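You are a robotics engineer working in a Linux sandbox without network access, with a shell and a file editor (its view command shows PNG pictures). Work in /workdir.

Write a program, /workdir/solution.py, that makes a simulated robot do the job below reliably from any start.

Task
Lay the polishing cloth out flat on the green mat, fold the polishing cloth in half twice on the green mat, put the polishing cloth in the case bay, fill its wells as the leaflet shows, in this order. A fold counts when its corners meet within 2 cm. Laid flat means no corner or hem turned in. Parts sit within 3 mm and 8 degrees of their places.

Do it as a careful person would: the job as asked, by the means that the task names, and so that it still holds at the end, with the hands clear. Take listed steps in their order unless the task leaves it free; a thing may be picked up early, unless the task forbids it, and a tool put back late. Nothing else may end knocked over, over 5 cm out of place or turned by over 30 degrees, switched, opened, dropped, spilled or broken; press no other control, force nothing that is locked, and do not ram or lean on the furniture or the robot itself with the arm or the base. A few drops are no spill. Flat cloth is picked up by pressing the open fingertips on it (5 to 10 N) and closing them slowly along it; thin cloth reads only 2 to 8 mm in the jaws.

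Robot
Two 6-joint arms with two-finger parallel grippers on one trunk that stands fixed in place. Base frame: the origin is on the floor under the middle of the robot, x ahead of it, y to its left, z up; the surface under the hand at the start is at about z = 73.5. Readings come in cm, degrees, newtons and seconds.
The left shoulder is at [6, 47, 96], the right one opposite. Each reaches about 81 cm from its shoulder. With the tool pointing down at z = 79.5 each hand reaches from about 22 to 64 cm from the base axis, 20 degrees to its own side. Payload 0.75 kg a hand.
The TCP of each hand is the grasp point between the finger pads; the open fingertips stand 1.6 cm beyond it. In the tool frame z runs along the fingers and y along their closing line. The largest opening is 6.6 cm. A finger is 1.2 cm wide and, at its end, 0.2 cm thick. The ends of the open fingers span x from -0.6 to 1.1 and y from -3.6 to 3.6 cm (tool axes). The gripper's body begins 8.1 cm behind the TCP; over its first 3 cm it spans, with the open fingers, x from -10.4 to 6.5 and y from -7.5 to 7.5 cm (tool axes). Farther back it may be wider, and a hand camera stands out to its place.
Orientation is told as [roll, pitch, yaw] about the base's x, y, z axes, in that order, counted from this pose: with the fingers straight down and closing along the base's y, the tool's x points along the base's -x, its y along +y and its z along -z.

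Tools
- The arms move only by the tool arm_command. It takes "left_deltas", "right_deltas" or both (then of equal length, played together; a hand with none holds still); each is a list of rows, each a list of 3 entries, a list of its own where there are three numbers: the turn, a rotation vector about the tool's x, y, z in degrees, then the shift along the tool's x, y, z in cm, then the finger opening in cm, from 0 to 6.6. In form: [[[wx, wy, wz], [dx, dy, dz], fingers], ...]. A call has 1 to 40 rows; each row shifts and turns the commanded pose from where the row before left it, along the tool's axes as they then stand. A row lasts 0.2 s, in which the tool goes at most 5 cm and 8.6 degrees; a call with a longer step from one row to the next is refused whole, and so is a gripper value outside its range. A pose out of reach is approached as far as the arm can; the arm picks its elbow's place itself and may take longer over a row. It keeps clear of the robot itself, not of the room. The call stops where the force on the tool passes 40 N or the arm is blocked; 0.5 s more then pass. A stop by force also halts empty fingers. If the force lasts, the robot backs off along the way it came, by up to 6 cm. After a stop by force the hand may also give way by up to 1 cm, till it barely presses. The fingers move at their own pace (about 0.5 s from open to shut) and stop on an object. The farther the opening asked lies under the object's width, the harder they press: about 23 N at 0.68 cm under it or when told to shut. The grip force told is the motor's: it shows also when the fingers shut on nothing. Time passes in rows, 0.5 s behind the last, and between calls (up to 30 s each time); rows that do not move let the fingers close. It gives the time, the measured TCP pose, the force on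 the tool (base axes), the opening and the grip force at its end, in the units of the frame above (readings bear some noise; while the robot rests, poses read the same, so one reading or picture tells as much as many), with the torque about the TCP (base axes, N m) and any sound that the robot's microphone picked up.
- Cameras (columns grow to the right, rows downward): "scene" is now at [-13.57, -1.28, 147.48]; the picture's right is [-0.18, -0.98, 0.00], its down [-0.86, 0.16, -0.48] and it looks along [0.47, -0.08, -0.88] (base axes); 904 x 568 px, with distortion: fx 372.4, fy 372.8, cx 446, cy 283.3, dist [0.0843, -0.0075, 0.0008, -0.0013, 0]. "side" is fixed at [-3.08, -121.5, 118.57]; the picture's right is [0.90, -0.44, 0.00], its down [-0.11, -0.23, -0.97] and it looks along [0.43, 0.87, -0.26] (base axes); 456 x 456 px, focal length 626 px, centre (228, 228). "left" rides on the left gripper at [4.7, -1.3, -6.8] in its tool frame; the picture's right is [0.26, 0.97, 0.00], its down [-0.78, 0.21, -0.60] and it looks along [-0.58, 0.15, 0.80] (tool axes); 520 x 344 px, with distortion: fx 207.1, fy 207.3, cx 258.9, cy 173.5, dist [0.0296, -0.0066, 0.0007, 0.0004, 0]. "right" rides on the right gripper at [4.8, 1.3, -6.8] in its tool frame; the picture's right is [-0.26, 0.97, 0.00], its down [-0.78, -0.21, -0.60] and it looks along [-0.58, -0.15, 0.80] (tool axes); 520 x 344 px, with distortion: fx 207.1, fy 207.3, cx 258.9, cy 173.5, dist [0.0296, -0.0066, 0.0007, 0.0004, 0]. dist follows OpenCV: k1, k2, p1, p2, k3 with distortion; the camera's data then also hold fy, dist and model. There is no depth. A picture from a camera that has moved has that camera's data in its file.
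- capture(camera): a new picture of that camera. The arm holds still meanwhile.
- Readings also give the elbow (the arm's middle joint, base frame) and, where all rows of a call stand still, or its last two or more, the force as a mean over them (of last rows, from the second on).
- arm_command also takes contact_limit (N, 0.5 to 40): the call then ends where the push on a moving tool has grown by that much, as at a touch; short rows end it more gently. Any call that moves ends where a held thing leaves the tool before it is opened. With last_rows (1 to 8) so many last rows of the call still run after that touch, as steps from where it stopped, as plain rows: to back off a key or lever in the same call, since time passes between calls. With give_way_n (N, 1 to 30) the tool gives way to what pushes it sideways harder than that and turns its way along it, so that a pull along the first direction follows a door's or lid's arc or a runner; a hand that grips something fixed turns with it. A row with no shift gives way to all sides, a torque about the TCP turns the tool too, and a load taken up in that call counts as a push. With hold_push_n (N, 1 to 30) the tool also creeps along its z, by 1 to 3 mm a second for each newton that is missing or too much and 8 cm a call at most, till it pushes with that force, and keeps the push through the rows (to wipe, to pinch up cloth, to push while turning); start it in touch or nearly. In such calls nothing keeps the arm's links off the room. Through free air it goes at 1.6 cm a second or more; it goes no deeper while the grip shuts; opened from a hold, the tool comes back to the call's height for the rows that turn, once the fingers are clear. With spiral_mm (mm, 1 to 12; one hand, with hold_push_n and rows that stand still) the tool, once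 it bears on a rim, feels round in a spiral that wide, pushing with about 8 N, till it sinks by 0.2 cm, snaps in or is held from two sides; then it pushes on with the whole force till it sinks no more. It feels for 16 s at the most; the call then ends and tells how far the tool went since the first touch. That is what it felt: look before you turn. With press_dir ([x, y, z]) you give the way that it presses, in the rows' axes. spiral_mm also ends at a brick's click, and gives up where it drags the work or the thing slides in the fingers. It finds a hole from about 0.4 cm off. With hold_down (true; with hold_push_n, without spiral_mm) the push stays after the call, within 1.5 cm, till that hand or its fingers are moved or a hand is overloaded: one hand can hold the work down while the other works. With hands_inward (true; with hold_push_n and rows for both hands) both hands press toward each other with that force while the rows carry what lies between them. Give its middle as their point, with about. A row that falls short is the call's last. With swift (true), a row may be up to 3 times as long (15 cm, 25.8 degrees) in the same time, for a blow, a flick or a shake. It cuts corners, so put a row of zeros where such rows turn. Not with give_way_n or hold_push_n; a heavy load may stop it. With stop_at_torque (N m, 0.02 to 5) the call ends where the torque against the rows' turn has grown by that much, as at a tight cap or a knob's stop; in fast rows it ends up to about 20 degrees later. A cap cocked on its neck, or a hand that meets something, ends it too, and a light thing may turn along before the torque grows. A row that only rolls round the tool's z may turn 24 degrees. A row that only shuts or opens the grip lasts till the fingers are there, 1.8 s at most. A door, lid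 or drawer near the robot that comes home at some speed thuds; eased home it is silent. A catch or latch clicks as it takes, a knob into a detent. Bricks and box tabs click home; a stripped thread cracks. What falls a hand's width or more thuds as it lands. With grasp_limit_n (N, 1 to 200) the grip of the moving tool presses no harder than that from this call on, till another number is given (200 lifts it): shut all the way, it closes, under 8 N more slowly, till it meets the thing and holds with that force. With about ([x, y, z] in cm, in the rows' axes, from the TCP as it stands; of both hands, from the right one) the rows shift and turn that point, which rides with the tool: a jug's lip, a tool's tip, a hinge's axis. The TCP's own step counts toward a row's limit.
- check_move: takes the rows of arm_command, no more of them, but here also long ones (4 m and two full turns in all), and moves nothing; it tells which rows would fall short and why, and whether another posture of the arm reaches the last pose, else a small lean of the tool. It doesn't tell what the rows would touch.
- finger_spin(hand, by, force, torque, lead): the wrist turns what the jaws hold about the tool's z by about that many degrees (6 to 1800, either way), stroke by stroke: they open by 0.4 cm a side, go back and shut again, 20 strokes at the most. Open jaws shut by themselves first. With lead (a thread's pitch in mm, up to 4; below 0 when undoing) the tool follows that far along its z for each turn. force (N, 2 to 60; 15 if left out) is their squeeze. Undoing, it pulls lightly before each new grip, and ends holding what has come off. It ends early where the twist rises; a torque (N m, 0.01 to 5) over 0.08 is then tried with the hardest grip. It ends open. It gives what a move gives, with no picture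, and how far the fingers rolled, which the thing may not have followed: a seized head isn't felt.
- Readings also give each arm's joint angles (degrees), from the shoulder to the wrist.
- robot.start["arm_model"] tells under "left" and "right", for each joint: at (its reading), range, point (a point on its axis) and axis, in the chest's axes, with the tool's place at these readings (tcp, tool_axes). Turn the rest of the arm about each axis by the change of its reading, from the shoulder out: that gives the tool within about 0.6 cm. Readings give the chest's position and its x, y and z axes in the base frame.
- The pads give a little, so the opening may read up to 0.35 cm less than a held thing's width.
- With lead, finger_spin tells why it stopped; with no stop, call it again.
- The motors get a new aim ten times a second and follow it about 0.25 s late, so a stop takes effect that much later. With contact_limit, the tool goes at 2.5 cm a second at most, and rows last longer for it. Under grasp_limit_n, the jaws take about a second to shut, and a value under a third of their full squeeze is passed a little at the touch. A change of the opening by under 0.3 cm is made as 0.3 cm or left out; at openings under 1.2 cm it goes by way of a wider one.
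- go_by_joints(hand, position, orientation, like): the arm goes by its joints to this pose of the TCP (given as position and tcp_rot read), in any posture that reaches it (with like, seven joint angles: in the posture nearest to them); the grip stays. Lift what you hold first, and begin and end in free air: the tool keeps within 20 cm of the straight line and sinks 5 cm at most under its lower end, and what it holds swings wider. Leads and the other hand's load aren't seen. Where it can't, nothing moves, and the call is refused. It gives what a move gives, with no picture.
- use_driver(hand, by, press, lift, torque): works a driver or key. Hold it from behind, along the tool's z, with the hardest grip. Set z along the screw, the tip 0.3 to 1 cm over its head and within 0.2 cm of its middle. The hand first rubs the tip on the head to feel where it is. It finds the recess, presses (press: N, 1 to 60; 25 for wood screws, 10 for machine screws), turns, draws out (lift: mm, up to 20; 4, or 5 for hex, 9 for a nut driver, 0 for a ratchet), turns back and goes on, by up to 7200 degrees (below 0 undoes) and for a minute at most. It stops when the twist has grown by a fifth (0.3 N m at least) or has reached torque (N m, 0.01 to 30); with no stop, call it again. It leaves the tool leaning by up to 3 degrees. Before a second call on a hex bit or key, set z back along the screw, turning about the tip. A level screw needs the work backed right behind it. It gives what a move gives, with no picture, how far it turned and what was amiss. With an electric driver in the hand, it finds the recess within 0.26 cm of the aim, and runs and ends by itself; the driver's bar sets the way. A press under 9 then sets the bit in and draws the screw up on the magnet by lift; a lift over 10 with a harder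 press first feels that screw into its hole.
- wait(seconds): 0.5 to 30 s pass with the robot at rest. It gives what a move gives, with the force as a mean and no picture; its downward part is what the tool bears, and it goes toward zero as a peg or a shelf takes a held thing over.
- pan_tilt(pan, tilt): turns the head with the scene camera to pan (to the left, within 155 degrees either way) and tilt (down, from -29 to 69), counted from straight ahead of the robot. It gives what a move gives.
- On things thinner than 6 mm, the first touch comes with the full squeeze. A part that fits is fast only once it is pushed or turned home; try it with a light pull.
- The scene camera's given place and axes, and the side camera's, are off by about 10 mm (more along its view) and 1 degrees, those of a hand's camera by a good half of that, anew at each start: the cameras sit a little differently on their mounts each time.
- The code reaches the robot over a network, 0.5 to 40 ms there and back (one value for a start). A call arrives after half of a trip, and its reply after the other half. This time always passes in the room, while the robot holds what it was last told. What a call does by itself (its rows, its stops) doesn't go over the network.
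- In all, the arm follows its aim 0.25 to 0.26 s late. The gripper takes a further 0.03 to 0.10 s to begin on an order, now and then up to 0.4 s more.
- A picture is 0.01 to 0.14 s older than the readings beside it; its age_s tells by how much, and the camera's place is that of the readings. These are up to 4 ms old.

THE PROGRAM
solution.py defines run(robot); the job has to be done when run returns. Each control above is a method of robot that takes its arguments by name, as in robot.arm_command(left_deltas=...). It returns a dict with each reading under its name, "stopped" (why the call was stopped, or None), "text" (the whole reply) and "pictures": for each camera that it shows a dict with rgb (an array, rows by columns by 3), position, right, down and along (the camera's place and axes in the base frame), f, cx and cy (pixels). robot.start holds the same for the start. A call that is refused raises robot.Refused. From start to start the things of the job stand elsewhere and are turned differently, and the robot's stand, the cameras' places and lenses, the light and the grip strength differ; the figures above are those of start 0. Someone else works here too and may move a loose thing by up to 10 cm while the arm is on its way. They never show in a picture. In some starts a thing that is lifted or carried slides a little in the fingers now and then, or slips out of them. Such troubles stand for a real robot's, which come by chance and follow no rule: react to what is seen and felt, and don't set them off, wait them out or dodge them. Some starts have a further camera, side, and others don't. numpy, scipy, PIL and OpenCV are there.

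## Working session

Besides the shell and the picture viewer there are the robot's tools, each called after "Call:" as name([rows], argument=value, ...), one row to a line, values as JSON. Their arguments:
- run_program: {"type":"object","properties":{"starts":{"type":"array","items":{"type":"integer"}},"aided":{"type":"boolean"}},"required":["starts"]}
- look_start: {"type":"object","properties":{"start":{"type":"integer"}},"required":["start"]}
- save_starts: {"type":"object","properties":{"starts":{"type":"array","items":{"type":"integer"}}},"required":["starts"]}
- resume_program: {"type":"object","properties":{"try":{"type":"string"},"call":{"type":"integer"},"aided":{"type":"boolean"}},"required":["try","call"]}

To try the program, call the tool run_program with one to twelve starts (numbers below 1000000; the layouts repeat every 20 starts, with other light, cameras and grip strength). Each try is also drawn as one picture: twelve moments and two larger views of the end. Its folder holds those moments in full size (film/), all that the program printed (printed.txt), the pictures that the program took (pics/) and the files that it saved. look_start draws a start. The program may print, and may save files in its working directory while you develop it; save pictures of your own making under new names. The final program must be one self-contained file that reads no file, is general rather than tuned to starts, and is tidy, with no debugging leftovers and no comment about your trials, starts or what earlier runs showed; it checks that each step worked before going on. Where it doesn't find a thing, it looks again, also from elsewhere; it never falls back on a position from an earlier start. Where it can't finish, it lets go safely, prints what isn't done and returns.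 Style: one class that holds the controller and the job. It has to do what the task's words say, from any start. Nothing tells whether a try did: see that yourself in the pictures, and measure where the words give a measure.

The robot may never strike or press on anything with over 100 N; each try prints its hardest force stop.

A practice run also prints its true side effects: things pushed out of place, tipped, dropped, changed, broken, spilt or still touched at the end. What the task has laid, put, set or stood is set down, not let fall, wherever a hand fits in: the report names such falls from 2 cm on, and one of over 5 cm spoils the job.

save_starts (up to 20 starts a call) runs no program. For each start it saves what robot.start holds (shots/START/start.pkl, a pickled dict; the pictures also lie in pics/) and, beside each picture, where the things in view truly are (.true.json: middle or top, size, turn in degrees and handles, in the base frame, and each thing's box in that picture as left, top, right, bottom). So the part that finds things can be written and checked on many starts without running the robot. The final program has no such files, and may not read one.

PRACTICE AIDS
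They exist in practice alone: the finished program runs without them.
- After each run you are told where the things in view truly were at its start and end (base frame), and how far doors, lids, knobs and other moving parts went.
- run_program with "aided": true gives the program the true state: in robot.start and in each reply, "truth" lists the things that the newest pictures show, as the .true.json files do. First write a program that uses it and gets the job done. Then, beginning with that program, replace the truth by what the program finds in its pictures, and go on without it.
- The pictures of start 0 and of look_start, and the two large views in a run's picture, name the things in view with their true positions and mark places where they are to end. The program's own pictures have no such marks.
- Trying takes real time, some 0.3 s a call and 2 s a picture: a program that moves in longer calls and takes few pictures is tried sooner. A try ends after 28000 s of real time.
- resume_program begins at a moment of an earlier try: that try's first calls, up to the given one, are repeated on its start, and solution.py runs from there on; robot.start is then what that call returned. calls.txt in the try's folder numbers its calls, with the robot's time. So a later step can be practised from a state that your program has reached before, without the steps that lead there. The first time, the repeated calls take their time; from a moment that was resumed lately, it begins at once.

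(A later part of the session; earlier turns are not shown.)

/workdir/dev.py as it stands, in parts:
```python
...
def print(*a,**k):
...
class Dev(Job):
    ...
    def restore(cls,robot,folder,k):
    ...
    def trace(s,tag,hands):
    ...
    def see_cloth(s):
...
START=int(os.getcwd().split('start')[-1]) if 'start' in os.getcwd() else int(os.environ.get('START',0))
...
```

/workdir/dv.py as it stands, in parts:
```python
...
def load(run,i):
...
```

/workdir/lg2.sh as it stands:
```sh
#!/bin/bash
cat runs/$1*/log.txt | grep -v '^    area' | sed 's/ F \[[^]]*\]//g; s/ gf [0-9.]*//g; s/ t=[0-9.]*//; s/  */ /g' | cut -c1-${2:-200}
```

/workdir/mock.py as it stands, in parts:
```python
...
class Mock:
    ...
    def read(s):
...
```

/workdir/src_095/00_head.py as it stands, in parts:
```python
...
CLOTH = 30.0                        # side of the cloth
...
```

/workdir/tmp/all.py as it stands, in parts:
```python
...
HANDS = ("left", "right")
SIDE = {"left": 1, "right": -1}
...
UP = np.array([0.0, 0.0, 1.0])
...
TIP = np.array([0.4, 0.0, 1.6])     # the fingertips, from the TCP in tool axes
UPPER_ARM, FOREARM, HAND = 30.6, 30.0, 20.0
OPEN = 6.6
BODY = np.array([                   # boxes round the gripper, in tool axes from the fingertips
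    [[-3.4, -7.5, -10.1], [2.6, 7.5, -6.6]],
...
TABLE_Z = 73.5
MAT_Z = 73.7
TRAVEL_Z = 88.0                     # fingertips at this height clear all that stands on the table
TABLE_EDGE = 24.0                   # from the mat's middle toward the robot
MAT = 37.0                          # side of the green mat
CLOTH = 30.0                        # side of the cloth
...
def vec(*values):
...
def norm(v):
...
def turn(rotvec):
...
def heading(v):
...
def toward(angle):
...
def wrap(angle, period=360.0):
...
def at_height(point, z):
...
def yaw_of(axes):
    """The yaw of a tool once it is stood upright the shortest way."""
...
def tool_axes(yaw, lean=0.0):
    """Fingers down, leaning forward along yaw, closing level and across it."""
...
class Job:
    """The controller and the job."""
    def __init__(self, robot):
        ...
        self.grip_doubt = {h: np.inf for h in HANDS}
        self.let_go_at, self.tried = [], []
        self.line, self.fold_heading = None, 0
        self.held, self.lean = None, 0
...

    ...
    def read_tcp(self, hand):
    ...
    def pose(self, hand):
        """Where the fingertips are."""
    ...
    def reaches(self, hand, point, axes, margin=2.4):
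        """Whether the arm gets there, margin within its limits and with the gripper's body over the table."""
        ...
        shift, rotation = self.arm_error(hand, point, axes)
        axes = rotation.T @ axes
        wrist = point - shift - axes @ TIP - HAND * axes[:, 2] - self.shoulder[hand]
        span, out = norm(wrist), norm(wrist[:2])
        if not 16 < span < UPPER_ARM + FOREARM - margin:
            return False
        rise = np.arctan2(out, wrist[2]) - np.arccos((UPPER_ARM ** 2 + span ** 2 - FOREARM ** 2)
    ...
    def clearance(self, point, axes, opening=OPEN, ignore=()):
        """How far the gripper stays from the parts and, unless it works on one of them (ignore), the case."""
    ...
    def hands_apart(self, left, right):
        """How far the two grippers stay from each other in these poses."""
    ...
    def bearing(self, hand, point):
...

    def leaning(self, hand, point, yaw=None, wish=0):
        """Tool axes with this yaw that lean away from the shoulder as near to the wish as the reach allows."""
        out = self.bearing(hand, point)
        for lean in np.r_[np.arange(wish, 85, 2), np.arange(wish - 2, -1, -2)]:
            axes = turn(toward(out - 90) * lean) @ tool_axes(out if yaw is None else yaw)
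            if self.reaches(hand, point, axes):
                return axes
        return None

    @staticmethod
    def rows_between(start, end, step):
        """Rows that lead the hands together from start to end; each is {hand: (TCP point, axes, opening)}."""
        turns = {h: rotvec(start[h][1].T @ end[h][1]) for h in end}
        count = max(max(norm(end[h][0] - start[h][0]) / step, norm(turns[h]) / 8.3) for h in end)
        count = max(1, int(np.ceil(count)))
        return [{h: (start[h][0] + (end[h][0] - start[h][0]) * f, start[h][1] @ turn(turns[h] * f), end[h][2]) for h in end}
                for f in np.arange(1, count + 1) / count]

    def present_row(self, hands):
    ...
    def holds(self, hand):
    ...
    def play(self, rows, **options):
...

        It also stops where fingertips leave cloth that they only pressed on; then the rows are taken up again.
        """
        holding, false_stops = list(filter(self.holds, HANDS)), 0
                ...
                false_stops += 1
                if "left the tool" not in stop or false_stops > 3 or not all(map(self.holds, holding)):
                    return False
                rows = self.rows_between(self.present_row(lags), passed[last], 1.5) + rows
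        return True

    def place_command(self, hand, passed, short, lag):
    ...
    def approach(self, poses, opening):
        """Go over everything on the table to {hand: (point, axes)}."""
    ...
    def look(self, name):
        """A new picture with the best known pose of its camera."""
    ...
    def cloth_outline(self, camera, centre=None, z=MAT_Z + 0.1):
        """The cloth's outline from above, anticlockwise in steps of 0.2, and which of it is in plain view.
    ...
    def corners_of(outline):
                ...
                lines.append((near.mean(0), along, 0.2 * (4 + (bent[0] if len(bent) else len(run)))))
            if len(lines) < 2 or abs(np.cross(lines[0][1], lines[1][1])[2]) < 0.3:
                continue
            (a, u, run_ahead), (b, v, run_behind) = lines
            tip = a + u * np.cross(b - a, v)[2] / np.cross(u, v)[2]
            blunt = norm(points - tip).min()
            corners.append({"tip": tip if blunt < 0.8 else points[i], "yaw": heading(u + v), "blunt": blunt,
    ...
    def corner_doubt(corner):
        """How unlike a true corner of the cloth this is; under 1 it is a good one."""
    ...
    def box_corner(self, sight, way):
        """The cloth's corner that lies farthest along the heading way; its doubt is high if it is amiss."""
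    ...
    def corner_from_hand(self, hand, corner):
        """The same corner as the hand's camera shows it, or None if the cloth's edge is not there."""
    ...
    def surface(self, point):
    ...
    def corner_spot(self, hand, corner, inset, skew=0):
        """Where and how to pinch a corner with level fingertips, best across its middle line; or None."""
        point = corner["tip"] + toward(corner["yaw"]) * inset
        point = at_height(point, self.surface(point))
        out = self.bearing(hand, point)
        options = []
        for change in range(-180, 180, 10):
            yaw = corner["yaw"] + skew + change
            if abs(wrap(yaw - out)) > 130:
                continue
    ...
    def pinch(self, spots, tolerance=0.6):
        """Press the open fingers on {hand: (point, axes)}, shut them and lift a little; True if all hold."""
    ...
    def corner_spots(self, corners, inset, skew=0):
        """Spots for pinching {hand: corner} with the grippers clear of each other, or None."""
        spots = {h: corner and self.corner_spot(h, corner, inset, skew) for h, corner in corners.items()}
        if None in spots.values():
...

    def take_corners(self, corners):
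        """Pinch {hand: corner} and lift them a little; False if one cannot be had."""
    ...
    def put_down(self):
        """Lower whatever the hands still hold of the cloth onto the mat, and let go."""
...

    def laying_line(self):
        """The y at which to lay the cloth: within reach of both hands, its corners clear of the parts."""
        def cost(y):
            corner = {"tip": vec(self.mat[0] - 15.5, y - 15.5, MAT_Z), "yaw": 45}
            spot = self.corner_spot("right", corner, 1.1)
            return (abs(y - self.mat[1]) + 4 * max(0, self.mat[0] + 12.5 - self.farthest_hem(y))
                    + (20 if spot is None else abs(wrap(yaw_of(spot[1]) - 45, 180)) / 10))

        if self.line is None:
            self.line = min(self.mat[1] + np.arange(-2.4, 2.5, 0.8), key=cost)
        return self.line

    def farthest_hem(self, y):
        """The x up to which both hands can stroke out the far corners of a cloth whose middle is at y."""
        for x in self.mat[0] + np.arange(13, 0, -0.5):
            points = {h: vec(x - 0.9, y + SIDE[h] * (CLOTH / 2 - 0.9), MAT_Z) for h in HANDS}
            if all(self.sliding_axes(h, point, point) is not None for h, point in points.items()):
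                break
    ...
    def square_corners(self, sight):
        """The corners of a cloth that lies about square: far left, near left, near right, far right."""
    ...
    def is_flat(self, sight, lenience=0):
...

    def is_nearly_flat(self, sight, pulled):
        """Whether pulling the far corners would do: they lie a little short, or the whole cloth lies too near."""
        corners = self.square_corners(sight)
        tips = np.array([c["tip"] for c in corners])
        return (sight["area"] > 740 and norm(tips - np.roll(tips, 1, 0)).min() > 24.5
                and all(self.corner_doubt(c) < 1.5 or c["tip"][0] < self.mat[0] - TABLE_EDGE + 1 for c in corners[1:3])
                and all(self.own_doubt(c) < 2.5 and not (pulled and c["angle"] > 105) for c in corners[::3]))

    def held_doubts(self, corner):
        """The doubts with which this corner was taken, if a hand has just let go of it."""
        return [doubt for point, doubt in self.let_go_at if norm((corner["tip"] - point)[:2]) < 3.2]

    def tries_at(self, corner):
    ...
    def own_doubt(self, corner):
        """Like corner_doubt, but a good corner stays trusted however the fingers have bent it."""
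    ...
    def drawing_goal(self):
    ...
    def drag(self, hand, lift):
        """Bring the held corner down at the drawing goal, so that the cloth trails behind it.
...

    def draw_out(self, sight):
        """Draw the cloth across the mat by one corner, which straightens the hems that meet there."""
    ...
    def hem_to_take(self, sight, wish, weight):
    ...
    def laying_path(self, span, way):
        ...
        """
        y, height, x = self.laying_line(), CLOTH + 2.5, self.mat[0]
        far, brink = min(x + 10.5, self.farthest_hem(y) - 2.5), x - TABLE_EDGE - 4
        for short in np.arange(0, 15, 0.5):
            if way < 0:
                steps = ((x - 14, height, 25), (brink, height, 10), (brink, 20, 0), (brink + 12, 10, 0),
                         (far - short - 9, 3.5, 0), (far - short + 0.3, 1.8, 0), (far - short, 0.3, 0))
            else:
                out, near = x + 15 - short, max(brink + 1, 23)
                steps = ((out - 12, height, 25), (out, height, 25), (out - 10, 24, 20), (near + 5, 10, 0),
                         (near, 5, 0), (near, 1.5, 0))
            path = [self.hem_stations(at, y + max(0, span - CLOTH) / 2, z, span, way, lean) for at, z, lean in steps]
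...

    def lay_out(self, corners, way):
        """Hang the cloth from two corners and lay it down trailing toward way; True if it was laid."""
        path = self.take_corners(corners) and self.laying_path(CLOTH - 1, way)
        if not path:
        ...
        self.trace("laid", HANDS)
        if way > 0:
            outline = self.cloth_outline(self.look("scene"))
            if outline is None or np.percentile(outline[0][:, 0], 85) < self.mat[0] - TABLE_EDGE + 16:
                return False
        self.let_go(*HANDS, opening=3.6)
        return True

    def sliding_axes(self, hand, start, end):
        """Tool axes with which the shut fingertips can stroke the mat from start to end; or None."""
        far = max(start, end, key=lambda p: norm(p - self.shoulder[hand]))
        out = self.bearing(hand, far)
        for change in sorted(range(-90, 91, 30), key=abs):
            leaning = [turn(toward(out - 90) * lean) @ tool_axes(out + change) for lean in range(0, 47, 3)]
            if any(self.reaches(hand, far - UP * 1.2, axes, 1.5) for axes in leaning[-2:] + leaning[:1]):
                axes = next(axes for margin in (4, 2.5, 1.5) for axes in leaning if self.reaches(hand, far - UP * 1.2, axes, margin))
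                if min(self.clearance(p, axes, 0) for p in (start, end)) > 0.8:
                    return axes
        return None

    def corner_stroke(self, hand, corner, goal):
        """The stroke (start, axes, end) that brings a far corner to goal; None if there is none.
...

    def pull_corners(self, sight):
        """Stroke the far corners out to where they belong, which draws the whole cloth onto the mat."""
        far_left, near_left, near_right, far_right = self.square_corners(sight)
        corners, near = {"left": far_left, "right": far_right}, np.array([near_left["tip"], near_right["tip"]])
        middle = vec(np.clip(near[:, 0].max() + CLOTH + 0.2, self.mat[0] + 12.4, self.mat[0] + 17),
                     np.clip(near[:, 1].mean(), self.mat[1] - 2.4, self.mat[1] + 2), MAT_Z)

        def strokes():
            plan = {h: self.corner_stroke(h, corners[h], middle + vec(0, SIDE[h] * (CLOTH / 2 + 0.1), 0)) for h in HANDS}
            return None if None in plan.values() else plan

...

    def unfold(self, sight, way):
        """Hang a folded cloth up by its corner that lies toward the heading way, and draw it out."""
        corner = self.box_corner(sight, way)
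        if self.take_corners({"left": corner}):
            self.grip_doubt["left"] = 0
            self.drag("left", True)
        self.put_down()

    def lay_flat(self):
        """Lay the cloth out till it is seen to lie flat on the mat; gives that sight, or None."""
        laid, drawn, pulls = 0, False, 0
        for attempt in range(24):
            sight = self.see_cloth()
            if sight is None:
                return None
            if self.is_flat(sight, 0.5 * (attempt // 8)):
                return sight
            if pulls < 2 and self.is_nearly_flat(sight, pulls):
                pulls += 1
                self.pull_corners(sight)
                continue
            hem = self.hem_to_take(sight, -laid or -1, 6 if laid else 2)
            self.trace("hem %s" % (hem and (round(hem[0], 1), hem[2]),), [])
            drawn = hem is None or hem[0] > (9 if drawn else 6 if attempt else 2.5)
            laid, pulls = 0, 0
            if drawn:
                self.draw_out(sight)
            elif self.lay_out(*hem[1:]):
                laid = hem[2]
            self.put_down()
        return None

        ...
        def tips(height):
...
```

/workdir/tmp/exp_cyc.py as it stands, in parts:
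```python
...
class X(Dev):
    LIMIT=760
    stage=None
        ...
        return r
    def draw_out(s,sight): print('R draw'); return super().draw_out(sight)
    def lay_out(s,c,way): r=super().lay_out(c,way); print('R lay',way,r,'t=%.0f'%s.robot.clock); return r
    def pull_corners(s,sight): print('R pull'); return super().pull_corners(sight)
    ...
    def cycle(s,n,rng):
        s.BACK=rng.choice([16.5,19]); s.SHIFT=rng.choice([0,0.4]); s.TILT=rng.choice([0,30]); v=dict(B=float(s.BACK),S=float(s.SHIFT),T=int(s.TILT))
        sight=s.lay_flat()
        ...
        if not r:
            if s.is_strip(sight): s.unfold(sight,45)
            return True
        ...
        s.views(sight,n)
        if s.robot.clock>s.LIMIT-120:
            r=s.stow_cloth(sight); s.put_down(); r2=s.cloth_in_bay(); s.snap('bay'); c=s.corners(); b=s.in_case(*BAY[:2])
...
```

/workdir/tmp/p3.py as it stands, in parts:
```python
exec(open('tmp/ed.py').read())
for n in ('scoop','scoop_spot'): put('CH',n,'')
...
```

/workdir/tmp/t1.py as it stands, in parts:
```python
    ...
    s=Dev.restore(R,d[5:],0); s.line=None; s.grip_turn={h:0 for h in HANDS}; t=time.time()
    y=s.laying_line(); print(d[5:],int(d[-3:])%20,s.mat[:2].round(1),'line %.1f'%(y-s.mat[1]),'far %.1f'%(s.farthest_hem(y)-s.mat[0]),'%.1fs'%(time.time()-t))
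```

```bash
cd /workdir && ls runs/095_start448 | grep -v "^top_\|^snap_\|^state_\|^side_" | tr '\n' ' '; sed -n '170,176p;196,199p' runs/095_start448/calls.txt | cut -c1-260; grep -A3 '^\[197\] pinch\|^\[354\] pinch\|^\[445\] pinch' runs/095_start448/log.txt | cut -c1-200 | grep -v area; grep -B2 -A6 '\[142\] TEXT' runs/095_start443/log.txt | cut -c1-220; grep -c "robot's body" runs/095_*/log.txt | tr '\n' ' '
```

```text
calls.txt film film.png log.txt pics printed.txt solution.py 170 225.3 s arm_command
171 226.1 s arm_command
172 228.3 s arm_command
173 229.8 s arm_command
174 233.2 s arm_command
175 235.1 s arm_command
176 240.9 s arm_command
196 264.7 s arm_command
197 265.4 s arm_command
198 267.9 s arm_command
199 272.5 s arm_command
[197] pinch t=265.4 | l at [-0.2 -9.2  1.4] lag [ 0.8 -0.1  1.2] yaw -77 lean 33 F [-10.0, 9.6, 1.5] op 0.1 gf 27.0
  [198] STOP stopped in row 10 (left hand): the force on the tool passed its limit at 40 N (the readings are from after the stop); the commanded pose is now the measured one
[199] dragged t=272.5 | l at [-11.3  -8.    1.3] lag [-0.8  0.4 -1. ] yaw -161 lean 7 F [-7.5, 16.9, 2.5] op 0.12 gf 26.6
[204] SNAP 7 see t=282.7 [[-18.2, 13.4, 1.6], [-6.6, 10.3, 0.1], [-11.3, -7.1, 0.1], [-9.0, 6.2, 0.1]] top 78.6 open 0.27
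--
[354] pinch t=463.4 | l at [-20.5  -0.8   1.4] lag [ 0.3 -0.7  1. ] yaw -142 lean 2 F [-0.9, -0.9, -6.4] op 0.07 gf 27.4
  [355] STOP stopped in row 15 (left hand): the force on the tool passed its limit at 40 N (the readings are from after the stop); the commanded pose is now the measured one
[356] dragged t=472.2 | l at [-13.3  -9.1   1.2] lag [ 1.2  1.5 -0.9] yaw -54 lean 9 F [1.4, -6.0, 2.3] op 0.03 gf 26.5
[358] SNAP 12 see t=476.5 [[-14.8, -9.6, 1.8], [-14.6, 2.9, 0.1], [-5.0, -9.9, 0.1], [-14.1, 2.4, 1.7]] top 78.9 open 0.24
--
[445] pinch t=593.9 | l at [-15.2   3.8   1.5] lag [ 0.1 -0.8  1.1] yaw -33 lean 2 F [1.0, 1.4, -5.4] op 0.31 gf 26.3
  [446] STOP stopped in row 13 (left hand): the force on the tool passed its limit at 40 N (the readings are from after the stop); the commanded pose is now the measured one
[447] dragged t=603.5 | l at [-12.6  -8.6   1.4] lag [ 0.6  1.  -1.1] yaw 77 lean 7 F [2.5, -4.4, 0.9] op 0.19 gf 27.8
[452] SNAP 16 see t=611.7 [[-12.6, 9.8, 0.1], [-14.7, 2.8, 0.1], [-9.9, -3.2, 0.2], [-17.7, -7.9, 3.0]] top 78.8 open 0.22
[127] pinch t=169.4 | l at [-15.   14.1   2.2] lag [0.4 0.2 0.4] yaw -41 lean 0 F [1.6, -3.0, -5.9] op 0.13 gf 26.2 | r at [ -9.9 -14.    1.1] lag [0.  0.8 1.5] yaw 56 lean 2 F [1.0, 1.0, -6.0] op 0.18 gf 26.3
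[139] hang 29.2 way 1 t=181.8 | l at [ 2.2 13.9 32.3] lag [0.8 1.7 0.7] yaw -46 lean 25 F [10.8, -12.7, 4.7] op 0.13 gf 26.1 | r at [  2.4 -15.6  31.8] lag [ 0.6 -1.6  1.2] yaw 46 lean 24 F [13.0, 17.3, 4.8] op 0.18 gf 2
  [142] TEXT left hand out of reach, approached as far as the arm can: row 19 (row 19: the arm would meet the robot's body; short by 0.9 cm and 0.0 degrees)
R lay 1.0 False t=190
  [146] STOP stopped in row 20 (left hand): the force on the tool passed its limit at 40 N (the readings are from after the stop); the commanded pose is now the measured one
[146] dragged t=204.1 | l at [-10.6  -6.5   0.1] lag [0. 0. 0.] yaw 67 lean 2 F [2.8, -4.2, -1.9] op 0.13 gf 25.9
[151] SNAP 5 see t=211.5 [[-10.6, -6.0, 0.4], [0.5, 20.1, -0.1], [-12.5, 3.4, 0.9], [-2.0, 21.3, -0.1]] top 76.9 open 0.31
    area 277 sides 16.2 27.4 over 2.5 | [-2.4 21. ] y-58 a103 b0.3 r5,6 d1.1 | [ 3.7 20.4] y-129 a110 b0.5 r7,4 d2.0 | [-9.9 -5.4] y56 a44 b1.0 r18,13 d3.4 | [-12.3   3.9] y66 a66 b1.0 r5,1 d4.4
[151] flat? area 277 hems [16.9 23.9 13.1 27.6] angles [103.  90.  44.  90.] blunt [0.3 4.  1.  4. ] over 2.5 t=211.5
runs/095_start440/log.txt:0 runs/095_start441/log.txt:0 runs/095_start442/log.txt:21 runs/095_start443/log.txt:24 runs/095_start444/log.txt:0 runs/095_start445/log.txt:0 runs/095_start447/log.txt:0 runs/095_start448/log.txt:0 runs/095_start449/log.txt:0 runs/095_start452/log.txt:0 runs/095_start454/log.txt:52 runs/095_start458/log.txt:0 
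```

```bash
cd /workdir && for r in 442 454; do grep -h "^mat" runs/095_start$r/log.txt | cut -c1-110; awk '/robot.s body/{if(!b){print prev; print}; b=1; next} {if(b){print; b=0}; prev=$0}' runs/095_start$r/log.txt | sed 's/ F \[[^]]*\]//g; s/ gf [0-9.]*//g; s/  */ /g; s/array//g; s/out of reach.*body//; s/ t=[0-9.]*//' | cut -c1-200 | head -24; done
```

```text
mat [45.57 11.63 73.7 ] [ 0.    0.   -1.31] offset [-0.43  0.63  0.  ] head [ 0.19  1.76 -0.34 -0.99 -0.07 -0.
[636] hem (np.float64(3.4), np.float64(-1.0))
 [640] TEXT right hand ; short by 0.3 cm and 6.0 degrees)
[648] miss [([ 0.26, -0.15]), ([0.1, 0.2])]
[651] pinch | l at [-3.1 1.3 0.5] lag [0.5 0.1 2.1] yaw -21 lean 1 op 0.35 | r at [-23.5 -12.3 1.6] lag [0.1 0.3 0.8] yaw 87 lean 1 op 0.0
 [657] TEXT right hand ; short by 1.0 cm and 1.0 degrees)
[662] miss [([-0.15, -0.26])]
[665] pinch | r at [-23. -11.7 2.7] lag [ 0.1 0. -0.3] yaw 73 lean 1 op 0.0
 [670] TEXT right hand ; short by 0.8 cm and 0.0 degrees)
[676] miss [([-0.15, -0.14])]
[679] pinch | r at [-22.5 -11.1 2.7] lag [-0. -0. -0.3] yaw 114 lean 0 op 0.0
 [690] TEXT right hand ; short by 0.5 cm and 0.0 degrees)
[692] miss [([-0.07, -0.15])]
mat [45.66 15.93 73.7 ] [ 0.   0.  -0.2] offset [-0.34 -0.07  0.  ] head [-0.86 -0.5   0.92  0.2  -0.    0.05]
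[156] hem (np.float64(4.3), np.float64(-1.0))
 [160] TEXT right hand ; short by 0.3 cm and 2.0 degrees)
[169] miss [([0.01, 0.07]), ([-0.25, 0. ])]
[169] down off [([-0.01, -0.07, -0. ]), ([ 0.25, -0. , 3.89])] | l at [-0.9 0.8 -0. ] lag [-0.2 0.3 -0.4] yaw 3 lean 0 op 4.62 | r at [-22.8 -10.3 3.7] lag [-0.4 -0.2 -0.6] yaw 42 lean 0 op 4.55
 [175] TEXT right hand ; short by 0.9 cm and 0.0 degrees)
[183] miss [([-0.1 , 0.03]), ([-0.1 , -0.09])]
[183] down off [([ 0.1 , -0.03, 0. ]), ([0.1 , 0.09, 3.92])] | l at [-0.9 0.8 0. ] lag [-0.3 0.7 -0.2] yaw 0 lean 1 op 5.2 | r at [-22.7 -10.1 3.7] lag [-0.2 -0.3 -0.9] yaw 42 lean 0 op 5.15
 [188] TEXT right hand ; short by 0.4 cm and 1.0 degrees)
[197] miss [([0.03, 0.02]), ([-0.41, -0.05])]
[197] down off [([-0.03, -0.02, -0.01]), ([0.41, 0.05, 4.43])] | l at [-2. 1. -0.] lag [-0.2 0.2 -0.2] yaw 48 lean 1 op 5.61 | r at [-22.4 -10. 4.2] lag [-0.2 -0.4 -1. ] yaw 82 lean 0 op 5.57
 [209] TEXT right hand ; short by 0.5 cm and 0.0 degrees)
[212] miss [([ 0.01, -0.04]), ([-0.08, 0.06])]
[247] hem (np.float64(8.7), np.float64(-1.0))
 [256] TEXT right hand ; short by 0.6 cm and 0.0 degrees)
[260] miss [([-0.09, 0.21]), ([0.04, 0.27])]
 [261] STOP stopped in row 2 (left hand): the force on the tool passed its limit at 40 N (the readings are from after the stop); the commanded pose is now the measured one
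 [263] TEXT right hand ; short by 0.7 cm and 0.0 degrees)
[268] pinch | l at [-1.8 -3.5 0.4] lag [ 0.4 -0.6 2.2] yaw 27 lean 2 op 0.21 | r at [-22.4 -14.6 1.8] lag [0. 0.5 0.6] yaw 53 lean 1 op 0.0
[268] pinch | l at [-1.8 -3.5 0.4] lag [ 0.4 -0.6 2.2] yaw 27 lean 2 op 0.21 | r at [-22.4 -14.6 1.8] lag [0. 0.5 0.6] yaw 53 lean 1 op 0.0
 [273] TEXT right hand ; short by 0.6 cm and 0.0 degrees)
[279] miss [([-0.06, -0.3 ])]
[279] down off [([0.06, 0.3 , 3.58])] | r at [-22.2 -13.6 3.4] lag [-0.1 0.3 -0. ] yaw 53 lean 1 op 5.2
 [288] TEXT right hand ; short by 0.7 cm and 0.0 degrees)
[291] miss [([0. , 0.14])]
```

```bash
cd /workdir && cat > tmp/e.py <<'EOF'
exec(open('tmp/ed.py').read())
sub('A','''        axes = rotation.T @ axes
        wrist = point - shift - axes @ TIP - HAND * axes[:, 2] - self.shoulder[hand]
        span, out = norm(wrist), norm(wrist[:2])
        if not 16 < span < UPPER_ARM + FOREARM - margin:
''','''        point, axes = point - shift, rotation.T @ axes
        wrist = point - axes @ TIP - HAND * axes[:, 2] - self.shoulder[hand]
        span, out = norm(wrist), norm(wrist[:2])
        if not 16 < span < UPPER_ARM + FOREARM - margin or (point[0] < TRUNK_X and point[2] < TABLE_Z + 9):
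''')
sub('H','''OPEN = 6.6
''','''TRUNK_X = 23.5                      # near the table the hands keep this far ahead of the robot's middle
OPEN = 6.6
''')
sub('H','''TABLE_EDGE = 24.0                   # from the mat's middle toward the robot
''','''TABLE_EDGE, TABLE_END = 24.0, 38.0  # from the mat's middle toward the robot, and to the left
''')
sub('H','''        self.let_go_at, self.tried = [], []
''','''        self.let_go_at, self.tried, self.layered = [], [], False
''')
put('A','leaning','''
    def leaning(self, hand, point, yaw=None, wish=0):
        """Tool axes with this yaw that lean away from the shoulder as near to the wish as the reach allows; or None.

        High over the table they lean a little more, since a stretched arm reads its friction as a great force.
        """
        out = self.bearing(hand, point)

        def axes(lean):
            return turn(toward(out - 90) * lean) @ tool_axes(out if yaw is None else yaw)

        for lean in np.r_[np.arange(wish, 85, 2), np.arange(wish - 2, -1, -2)]:
            if self.reaches(hand, point, axes(lean)):
                for _ in range(int(np.clip(point[2] - MAT_Z - 4, 0, 5))):
                    lean += 2 * (not self.reaches(hand, point, axes(lean), 5) and self.reaches(hand, point, axes(lean + 2)))
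                return axes(lean)
        return None
''')
sub('A','''        It also stops where fingertips leave cloth that they only pressed on; then the rows are taken up again.
        """''','''        It also stops for its own friction, and where fingertips leave cloth that they only pressed on;
        then the rows are taken up again.
        """''')
sub('A','''                if "left the tool" not in stop or false_stops > 3 or not all(map(self.holds, holding)):
                    return False
                rows = self.rows_between(self.present_row(lags), passed[last], 1.5) + rows
        return True
''','''                harmless = "left the tool" in stop or ("passed its limit" in stop and self.way_is_free(passed[last]))
                if not harmless or false_stops > 6 or not all(map(self.holds, holding)):
                    return False
                rows = self.rows_between(self.present_row(lags), passed[last], 1.2) + rows
        return True

    def way_is_free(self, row):
        """Whether the hands touch nothing, with this row leading through the air or up from the table."""
        poses = {h: self.pose(h) for h in HANDS}
        rises = {h: row[h][0][2] - self.read_tcp(h)[0][2] for h in row}
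        return (not self.held and self.hands_apart(*poses.values()) > 1
                and all((rise > 0.5 or poses[h][0][2] + min(rise, 0) > MAT_Z + 4)
                        and self.clearance(*poses[h], self.opening[h]) > 0.5 for h, rise in rises.items()))
''')
sub('CS','''            if len(lines) < 2 or abs(np.cross(lines[0][1], lines[1][1])[2]) < 0.3:
                continue
            (a, u, run_ahead), (b, v, run_behind) = lines
            tip = a + u * np.cross(b - a, v)[2] / np.cross(u, v)[2]
''','''            if len(lines) < 2 or lines[0][1] @ lines[1][1] < -0.95:
                continue
            (a, u, run_ahead), (b, v, run_behind) = lines
            tip = a + u * np.cross(b - a, v)[2] / np.cross(u, v)[2] if u @ v < 0.95 else points[i] - u
''')
sub('CH','''        point = at_height(point, self.surface(point))
        out = self.bearing(hand, point)
''','''        point = at_height(point, self.surface(point))
        x, y, _ = (corner["tip"] - self.mat) @ self.mat_axes
        if x < 0.7 - TABLE_EDGE or y > TABLE_END - 0.7:
            return None
        out = self.bearing(hand, point)
''')
put('CH','take_corners','''
    def take_corners(self, corners, inset):
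        """Pinch {hand: corner} and lift them a little; False if one cannot be had.

        Close to its tip a pinch takes all layers of a corner, farther in only the top one.
        """
        self.tried = self.tried[-6:] + [c["tip"] for c in corners.values()]
        doubts = {h: self.own_doubt(corners[h]) for h in corners}
        for more, skew in ((0, 0), (0.3, 0), (0.5, 40), (0.8, -40)):
            spots = self.corner_spots(corners, inset + more, skew)
            if spots is None:
                return False
            self.approach({h: (point + UP * 4.5, axes) for h, (point, axes) in spots.items()}, OPEN)
            corners = {h: self.corner_from_hand(h, corners[h]) for h in corners}
            if None in corners.values():
                return False
            spots = self.corner_spots(corners, inset + more, skew) or spots
            for h in spots:
                self.grip_turn[h] = yaw_of(spots[h][1]) - corners[h]["yaw"]
                self.grip_doubt[h] = min(self.own_doubt(corners[h]), doubts[h])
            self.approach({h: (point + UP * 4, axes) for h, (point, axes) in spots.items()}, 4.6 + 2 * more)
            if self.pinch(spots):
                self.layered = any(self.holds(h) and self.reading[h + "_opening"] > 0.3 for h in HANDS)
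                return True
            corners = {h: corners[h] for h in corners if not self.holds(h)}
        return False
''')
sub('CH','''        spots = {h: corner and self.corner_spot(h, corner, inset, skew) for h, corner in corners.items()}''',
'''        spots = {h: self.corner_spot(h, corner, inset, skew) for h, corner in corners.items()}''')
put('FL','sliding_axes','''
    def sliding_axes(self, hand, start, end):
        """Tool axes with which the shut fingertips can stroke the mat from start to end; or None."""
        far = max(start, end, key=lambda p: norm(p - self.shoulder[hand])) - UP * 1.2
        out = self.bearing(hand, far)
        for change in sorted(range(-90, 91, 30), key=abs):
            leaning = [turn(toward(out - 90) * lean) @ tool_axes(out + change) for lean in range(0, 47, 3)]
            leaning = [axes for axes in leaning if self.reaches(hand, far, axes, 1.5)]
            axes = next((axes for margin in (4, 2.5, 1.5) for axes in leaning if self.reaches(hand, far, axes, margin)), None)
            if axes is not None and min(self.clearance(p, axes, 0) for p in (start, end)) > 0.8:
                return axes
        return None
''')
sub('FL','''norm(tips - np.roll(tips, 1, 0)).min() > 24.5
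''','''norm(tips - np.roll(tips, 1, 0)).min() > 24.5 and tips[::3, 0].min() > self.mat[0] + 3.5
''')
put('FL','draw_out','''
    def draw_out(self, sight, inset, first):
        """Draw the cloth across the mat by one corner, which straightens the hems that meet there.

        The first time, the near corner of the heap will do; later the cloth is hung up, best by its tail.
        """
        goal = self.drawing_goal()

        def cost(option):
            hand, c = option
            place = max(0, (c["tip"] - goal) @ vec(1, 0.8, 0) - 14) / 3 if first else -norm(c["tip"] - goal) / 20
            return min(self.corner_doubt(c), 4) / 2 + (hand == "right") + 2 * self.tries_at(c) + place + 2 * (norm(c["tip"] - goal) < 6)

        options = [(h, c) for c in sight["corners"] for h in HANDS if self.corner_spot(h, c, inset)]
        if options:
            hand, corner = min(options, key=cost)
            self.trace("draw out %s" % (corner["tip"] - self.mat), [])
            if self.take_corners({hand: corner}, inset):
                way = corner["tip"] - goal
                self.drag(hand, not first or hand == "right" or norm(way) < 12 or abs(wrap(heading(way) - corner["yaw"])) > 110)
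''')
sub('FL','''        far, brink = min(x + 10.5, self.farthest_hem(y) - 2.5), x - TABLE_EDGE - 4
''','''        far, brink = min(x + 10.5, self.farthest_hem(y) - 2.5), x - TABLE_EDGE - 4
        near = next(at for at in np.arange(brink + 1, x, 0.5)
                    if all(self.leaning(h, vec(at - 0.5, y + SIDE[h] * 14, MAT_Z + 1)) is not None for h in HANDS))
''')
sub('FL','''                out, near = x + 15 - short, max(brink + 1, 23)
''','''                out = x + 15 - short
''')
sub('FL','''(near, 5, 0), (near, 1.5, 0))''','''(near, 5, 0), (max(near, brink + 5.5), 1.2, 0))''')
sub('FL','''    def lay_out(self, corners, way):''','''    def lay_out(self, corners, way, inset):''')
sub('FL','''self.take_corners(corners) and self.laying_path''','''self.take_corners(corners, inset) and self.laying_path''')
sub('FL','''        if way > 0:
            outline = self.cloth_outline(self.look("scene"))
            if outline is None or np.percentile(outline[0][:, 0], 85) < self.mat[0] - TABLE_EDGE + 16:
                return False
''','')
put('FL','unfold','''
    def unfold(self, sight, way):
        """Hang a folded cloth up by the top layer of its corner that lies toward the heading way, and draw it out."""
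        if self.take_corners({"left": self.box_corner(sight, way)}, 3.2):
            self.drag("left", True)
        self.put_down()
''')
put('FL','lay_flat','''
    def lay_flat(self):
        """Lay the cloth out till it is seen to lie flat on the mat; gives that sight, or None."""
        laid, drawn, pulls = 0, False, 0
        for attempt in range(60):
            sight = self.see_cloth()
            if sight is None or self.is_flat(sight, min(0.5 * (attempt // 8), 1.5)):
                return sight
            if pulls < 2 and self.is_nearly_flat(sight, pulls):
                pulls += 1
                self.pull_corners(sight)
                continue
            hem = self.hem_to_take(sight, -laid or -1, 6 if laid else 2)
            self.trace("hem %s" % (hem and (round(hem[0], 1), hem[2]),), [])
            drawn = hem is None or hem[0] > (9 if drawn else 6 if self.tried else 2.5)
            laid, pulls, inset = 0, 0, 3.2 if self.layered and sight["area"] < 500 else 1.1
            if drawn:
                self.draw_out(sight, inset, not self.tried)
            elif self.lay_out(*hem[1:], inset):
                laid = hem[2]
            self.put_down()
        return None
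''')
sub('FL','''        for x in self.mat[0] + np.arange(13, 0, -0.5):
            points''','''        for x in self.mat[0] + np.arange(13, 3, -0.5):
            points''')
EOF
python3 tmp/e.py && python3 tmp/t1.py
cat > tmp/t3.py <<'EOF'
# what lay_flat would decide on saved sights
import sys; sys.path.insert(0,'/workdir')
from dev import *
from builtins import print
import time
class R: start=pickle.load(open('/workdir/shots/0/start.pkl','rb')); Refused=Exception
for d in sorted(glob.glob('runs/%s*'%sys.argv[1])):
  for k in map(int,sys.argv[2].split(',')):
    s=Dev.restore(R,d[5:],k); s.line=None; s.layered=False; s.trace=lambda *a:None; s.reading=dict(s.reading)
    cam=pickle.load(open(f'{d}/snap_{k:02d}.pkl','rb'))[1]; cam['rgb']=cam['rgb'].astype(np.float32); s.look=lambda n:cam; s.park=lambda:None
    sight=Job.see_cloth(s); hem=s.hem_to_take(sight,-1,2); t=time.time()
    paths=[s.laying_path(29.5,w) for w in (-1,1)]
    print(d[5:],k,hem and (round(hem[0],1),[(c['tip']-s.mat)[:2].round().tolist() for c in hem[1].values()],hem[2]),'A end',paths[0] and round(paths[0][-1]['left'][0][0]-s.mat[0],1),'B',paths[1] and [round(p['left'][0][0]-s.mat[0],1) for p in paths[1][1::2]+paths[1][4:5]],'%.1fs'%(time.time()-t))
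EOF
python3 tmp/t3.py 095 1 | sed 's/np.float64//g'
```

```text
095_start440 0 [50.1  4.8] line 0.0 far 13.0 0.4s
095_start441 1 [54.4 16.3] line 0.0 far 5.0 3.5s
095_start442 2 [45.6 11.6] line -0.8 far 13.0 0.4s
095_start443 3 [48.7  5.4] line 0.0 far 13.0 0.2s
095_start444 4 [52.9 -0.2] line 0.0 far 13.0 0.2s
095_start445 5 [55.2 16.8] line 0.0 far 3.5 3.1s
095_start447 7 [51.3 -4.3] line 0.0 far 13.0 0.2s
095_start448 8 [46.   2.6] line 0.0 far 13.0 0.2s
095_start449 9 [45.  5.] line 2.4 far 13.0 0.2s
095_start452 12 [50.9 12.6] line -0.8 far 11.5 1.6s
095_start454 14 [45.7 15.9] line 2.4 far 10.0 1.9s
095_start458 18 [51.   0.6] line 0.0 far 13.0 0.2s
095_start440 1 ((1.7), [[7.0, 11.0], [-12.0, -10.0]], (-1.0)) A end 10.5 B [(15.0), (-21.5), (-22.5), (-26.5)] 0.8s
095_start441 1 ((2.1), [[9.0, 5.0], [-16.0, -10.0]], (-1.0)) A end 2.5 B [(11.5), (-22.0), (-22.5), (-27.0)] 4.1s
095_start442 1 ((1.5), [[9.0, 8.0], [-13.0, -11.0]], (-1.0)) A end 10.5 B [(15.0), (-16.0), (-21.0), (-21.0)] 0.7s
095_start443 1 ((6.1), [[4.0, 10.0], [-13.0, -10.0]], (-1.0)) A end 10.5 B [(15.0), (-17.0), (-22.0), (-22.0)] 0.6s
095_start444 1 ((3.6), [[4.0, 17.0], [-13.0, -4.0]], (-1.0)) A end 10.5 B [(15.0), (-22.0), (-22.5), (-27.0)] 0.5s
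095_start445 1 ((3.8), [[4.0, 8.0], [-18.0, -12.0]], (-1.0)) A end 1.0 B [(8.0), (-22.0), (-22.5), (-27.0)] 4.5s
095_start447 1 ((3.4), [[1.0, 21.0], [-11.0, -2.0]], (-1.0)) A end 10.5 B [(15.0), (-21.5), (-22.5), (-26.5)] 0.5s
095_start448 1 ((1.8), [[5.0, 16.0], [-12.0, -7.0]], (-1.0)) A end 10.5 B [(15.0), (-16.5), (-21.5), (-21.5)] 0.6s
095_start449 1 ((1.3), [[9.0, 11.0], [-11.0, -9.0]], (-1.0)) A end 10.5 B [(15.0), (-17.0), (-22.0), (-22.0)] 0.6s
095_start452 1 ((3.1), [[5.0, 9.0], [-13.0, -12.0]], (-1.0)) A end 9.0 B [(15.0), (-21.5), (-22.5), (-26.5)] 2.0s
095_start454 1 ((4.4), [[5.0, 9.0], [-12.0, -10.0]], (-1.0)) A end 7.5 B [(15.0), (-17.0), (-22.0), (-22.0)] 2.3s
095_start458 1 ((3.4), [[7.0, 14.0], [-13.0, -5.0]], (-1.0)) A end 10.5 B [(15.0), (-21.5), (-22.5), (-26.5)] 0.7s
```

```bash
cd /workdir && cat > tmp/e.py <<'EOF'
exec(open('tmp/ed.py').read())
sub('FL','np.arange(13, 3, -0.5)','np.arange(13, -2, -0.5)')
put('FL','laying_line','''
    def laying_line(self):
        """The y at which to lay the cloth, and the x up to which the hands then reach its far corners."""
        def rated(y):
            spot = self.corner_spot("right", {"tip": vec(self.mat[0] - 15.5, y - 15.5, MAT_Z), "yaw": 45}, 1.1)
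            x = self.farthest_hem(y)
            return (abs(y - self.mat[1]) + 4 * max(0, self.mat[0] + 12.5 - x)
                    + (20 if spot is None else abs(wrap(yaw_of(spot[1]) - 45, 180)) / 10)), y, x

        self.line = self.line or min(map(rated, self.mat[1] + np.arange(-2.4, 2.5, 0.8)))[1:]
        return self.line
''')
sub('FL','''        y, height, x = self.laying_line(), CLOTH + 2.5, self.mat[0]
        far, brink = min(x + 10.5, self.farthest_hem(y) - 2.5), x - TABLE_EDGE - 4
''','''        (y, farthest), height, x = self.laying_line(), CLOTH + 2.5, self.mat[0]
        far, brink = min(x + 10.5, farthest - 2), x - TABLE_EDGE - 4
''')
put('FL','is_nearly_flat','''
    def is_nearly_flat(self, sight, pulled):
        """Whether pulling the far corners would do: they lie a little short, or the whole cloth lies too near."""
        corners = self.square_corners(sight)
        tips = np.array([c["tip"] for c in corners])
        hanging = tips[:, 0] < self.mat[0] - TABLE_EDGE + 1.5
        return (sight["area"] > (0.88 * np.prod(sight["sides"]) if hanging.any() else 740)
                and norm(tips - np.roll(tips, 1, 0))[[0, 2]].min() > 24.5
                and tips[[0, 3], 0].min() > min(self.mat[0] + 3.5, self.laying_line()[1] - 5)
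                and all(hanging[i] or self.corner_doubt(corners[i]) < 1.5 for i in (1, 2))
                and all(self.own_doubt(c) < 2.5 and not (pulled and c["angle"] > 105) for c in corners[::3]))
''')
sub('FL','''    def pull_corners(self, sight):
        """Stroke the far corners out to where they belong, which draws the whole cloth onto the mat."""''','''    def pull_corners(self, sight):
        """Stroke the far corners out to where they belong, which draws the whole cloth onto the mat.

        Where that is out of reach, corners that have just been let go are first smoothed as far as the hands get.
        """''')
sub('FL','''
        def strokes():
''','''        if self.held_doubts(far_right) and self.laying_line()[1] < self.mat[0] + 12:
            middle[:2] = self.laying_line()[::-1]
        self.let_go_at = []

        def strokes():
''')
sub('FL','if pulls < 2 and','if pulls < 3 and')
sub('FL','6 if self.tried else 2.5','7 if self.tried else 2.5')
EOF
python3 tmp/e.py; sed -i 's/y=s.laying_line(); /y,x=s.laying_line(); /; s/s.farthest_hem(y)/x/' tmp/t1.py; python3 tmp/t1.py | tr '\n' ';'
cat > tmp/e.py <<'EOF'
t=open('tmp/exp_cyc.py').read()
t=t.replace("def draw_out(s,sight): print('R draw'); return super().draw_out(sight)","def draw_out(s,sight,i,f): print('R draw',i); return super().draw_out(sight,i,f)")
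t=t.replace("def lay_out(s,c,way): r=super().lay_out(c,way); print('R lay',way,r,'t=%.0f'%s.robot.clock)","def lay_out(s,c,way,i): r=super().lay_out(c,way,i); print('R','AB'[way>0]+('' if r else '-fail')+('-in' if i>2 else '')+'@%.0f'%s.robot.clock)")
t=t.replace("'AB'[way>0]","'AB'[int(way>0)]")
t=t.replace("s.SHIFT=rng.choice([0,0.4])","s.SHIFT=rng.choice([0.3,0.7])").replace("LIMIT=760","LIMIT=480")
t=t.replace("if s.robot.clock>s.LIMIT-120:","if s.robot.clock>330 or START//20%2:")
t=t.replace("if s.is_strip(sight): s.unfold(sight,45)","s.layered=True")
open('tmp/exp_cyc.py','w').write(t)
EOF
python3 tmp/e.py; cp tmp/exp_cyc.py solution.py; cat > rs.sh <<'EOF'
#!/bin/bash
for d in runs/$1*; do echo "== ${d#runs/} L$((${d##*start}%20))"; grep -E '^R |Error' $d/log.txt | sed 's/^R //; s/  */ /g; s/\[ /[/g; s/ diag [^z]*z/ z/; s/top-lower //; s/ lnrf.* top / top /; s/ t=/@/; s/draw 1.1/draw/' | cut -c1-${2:-130} | awk '/^(draw|pull|A[-@]|B[-@]|fold_once|unfold|flat)/{printf "%s; ",$0; next}{print}'; echo "stops: force $(grep -c 'STOP.*force' $d/log.txt) left $(grep -c 'STOP.*left the' $d/log.txt) short $(grep -c 'short by' $d/log.txt)"; done
EOF
START=120 timeout 500 python3 mock.py 093_start427 0,1,2,3,4,5,5,6,6,6; grep '^R ' tmp/mock/log.txt | cut -c1-100 | head -14; START=120 timeout 500 python3 mock.py 095_start441 1,2,2,6;  grep '^R \|strokes' tmp/mock/log.txt | cut -c1-200 | head -6
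```

```text
095_start440 0 [50.1  4.8] line 0.0 far 13.0 0.3s;095_start441 1 [54.4 16.3] line 0.0 far 5.0 2.9s;095_start442 2 [45.6 11.6] line -0.8 far 13.0 0.3s;095_start443 3 [48.7  5.4] line 0.0 far 13.0 0.2s;095_start444 4 [52.9 -0.2] line 0.0 far 13.0 0.2s;095_start445 5 [55.2 16.8] line -2.4 far 3.5 3.4s;095_start447 7 [51.3 -4.3] line 0.0 far 13.0 0.2s;095_start448 8 [46.   2.6] line 0.0 far 13.0 0.2s;095_start449 9 [45.  5.] line 2.4 far 13.0 0.2s;095_start452 12 [50.9 12.6] line -0.8 far 11.5 1.5s;095_start454 14 [45.7 15.9] line 2.4 far 10.0 1.8s;095_start458 18 [51.   0.6] line 0.0 far 13.0 0.2s;724 calls; 285 lines
Traceback (most recent call last):
  File "<string>", line 53, in run
  File "<string>", line 31, in cycle
  File "/workdir/tmp/all.py", line 1222, in lay_flat
    sight = self.see_cloth()
  File "<string>", line 9, in see_cloth
RuntimeError: time


R draw 1.1
R A@49
R B@79
R flat True a867 lnrf [29.6 29.2 29.4 29.7] diag [41.1 42.3] z [0.2 0.1 0.2 0.2] top 0.4 over 0.3 #3
R fold_once True strip? False a876
R fold1 top-lower left [29.8 -0.2  0.1] right [-29.4   1.1   0.1] hem [-2.4  4.1  0.1] sides [29.9 3
R flat True a876 lnrf [29.8 29.  29.4 29.9] diag [41.3 42.2] z [0.2 0.1 0.2 0.1] top 0.4 over 0.3 #5
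R fold_once True strip? True a446
R fold1 top-lower left [0.2 0.2 0.4] right [ 0.2 -0.7  0.1] hem [-2.7  3.1  0.2] sides [15.3 30.1] #
R fold_again True {'B': 16.5, 'S': 0.7, 'T': 0} square? False a446 [15.3 30.1] t=165
R square along [ 0.4 -0.7 -0.5  0.6] out [ 14.6 -14.4 -15.1  14.8] z [0.1 0.1 0.2 0.5] SPREAD 29.92 
R unfold
R A@215
R B@245
729 calls; 270 lines
Traceback (most recent call last):
  File "<string>", line 53, in run
  File "<string>", line 31, in cycle
  File "/workdir/tmp/all.py", line 1222, in lay_flat
    sight = self.see_cloth()
  File "<string>", line 9, in see_cloth
RuntimeError: time


R A@28
R draw 1.1
R draw 1.1
R pull
[79] strokes [(array([ 1. , 15.5]), array([11.5, 14.1])), (array([ -3. , -11.5]), array([  3.6, -14.3]))] t=68
R pull
```

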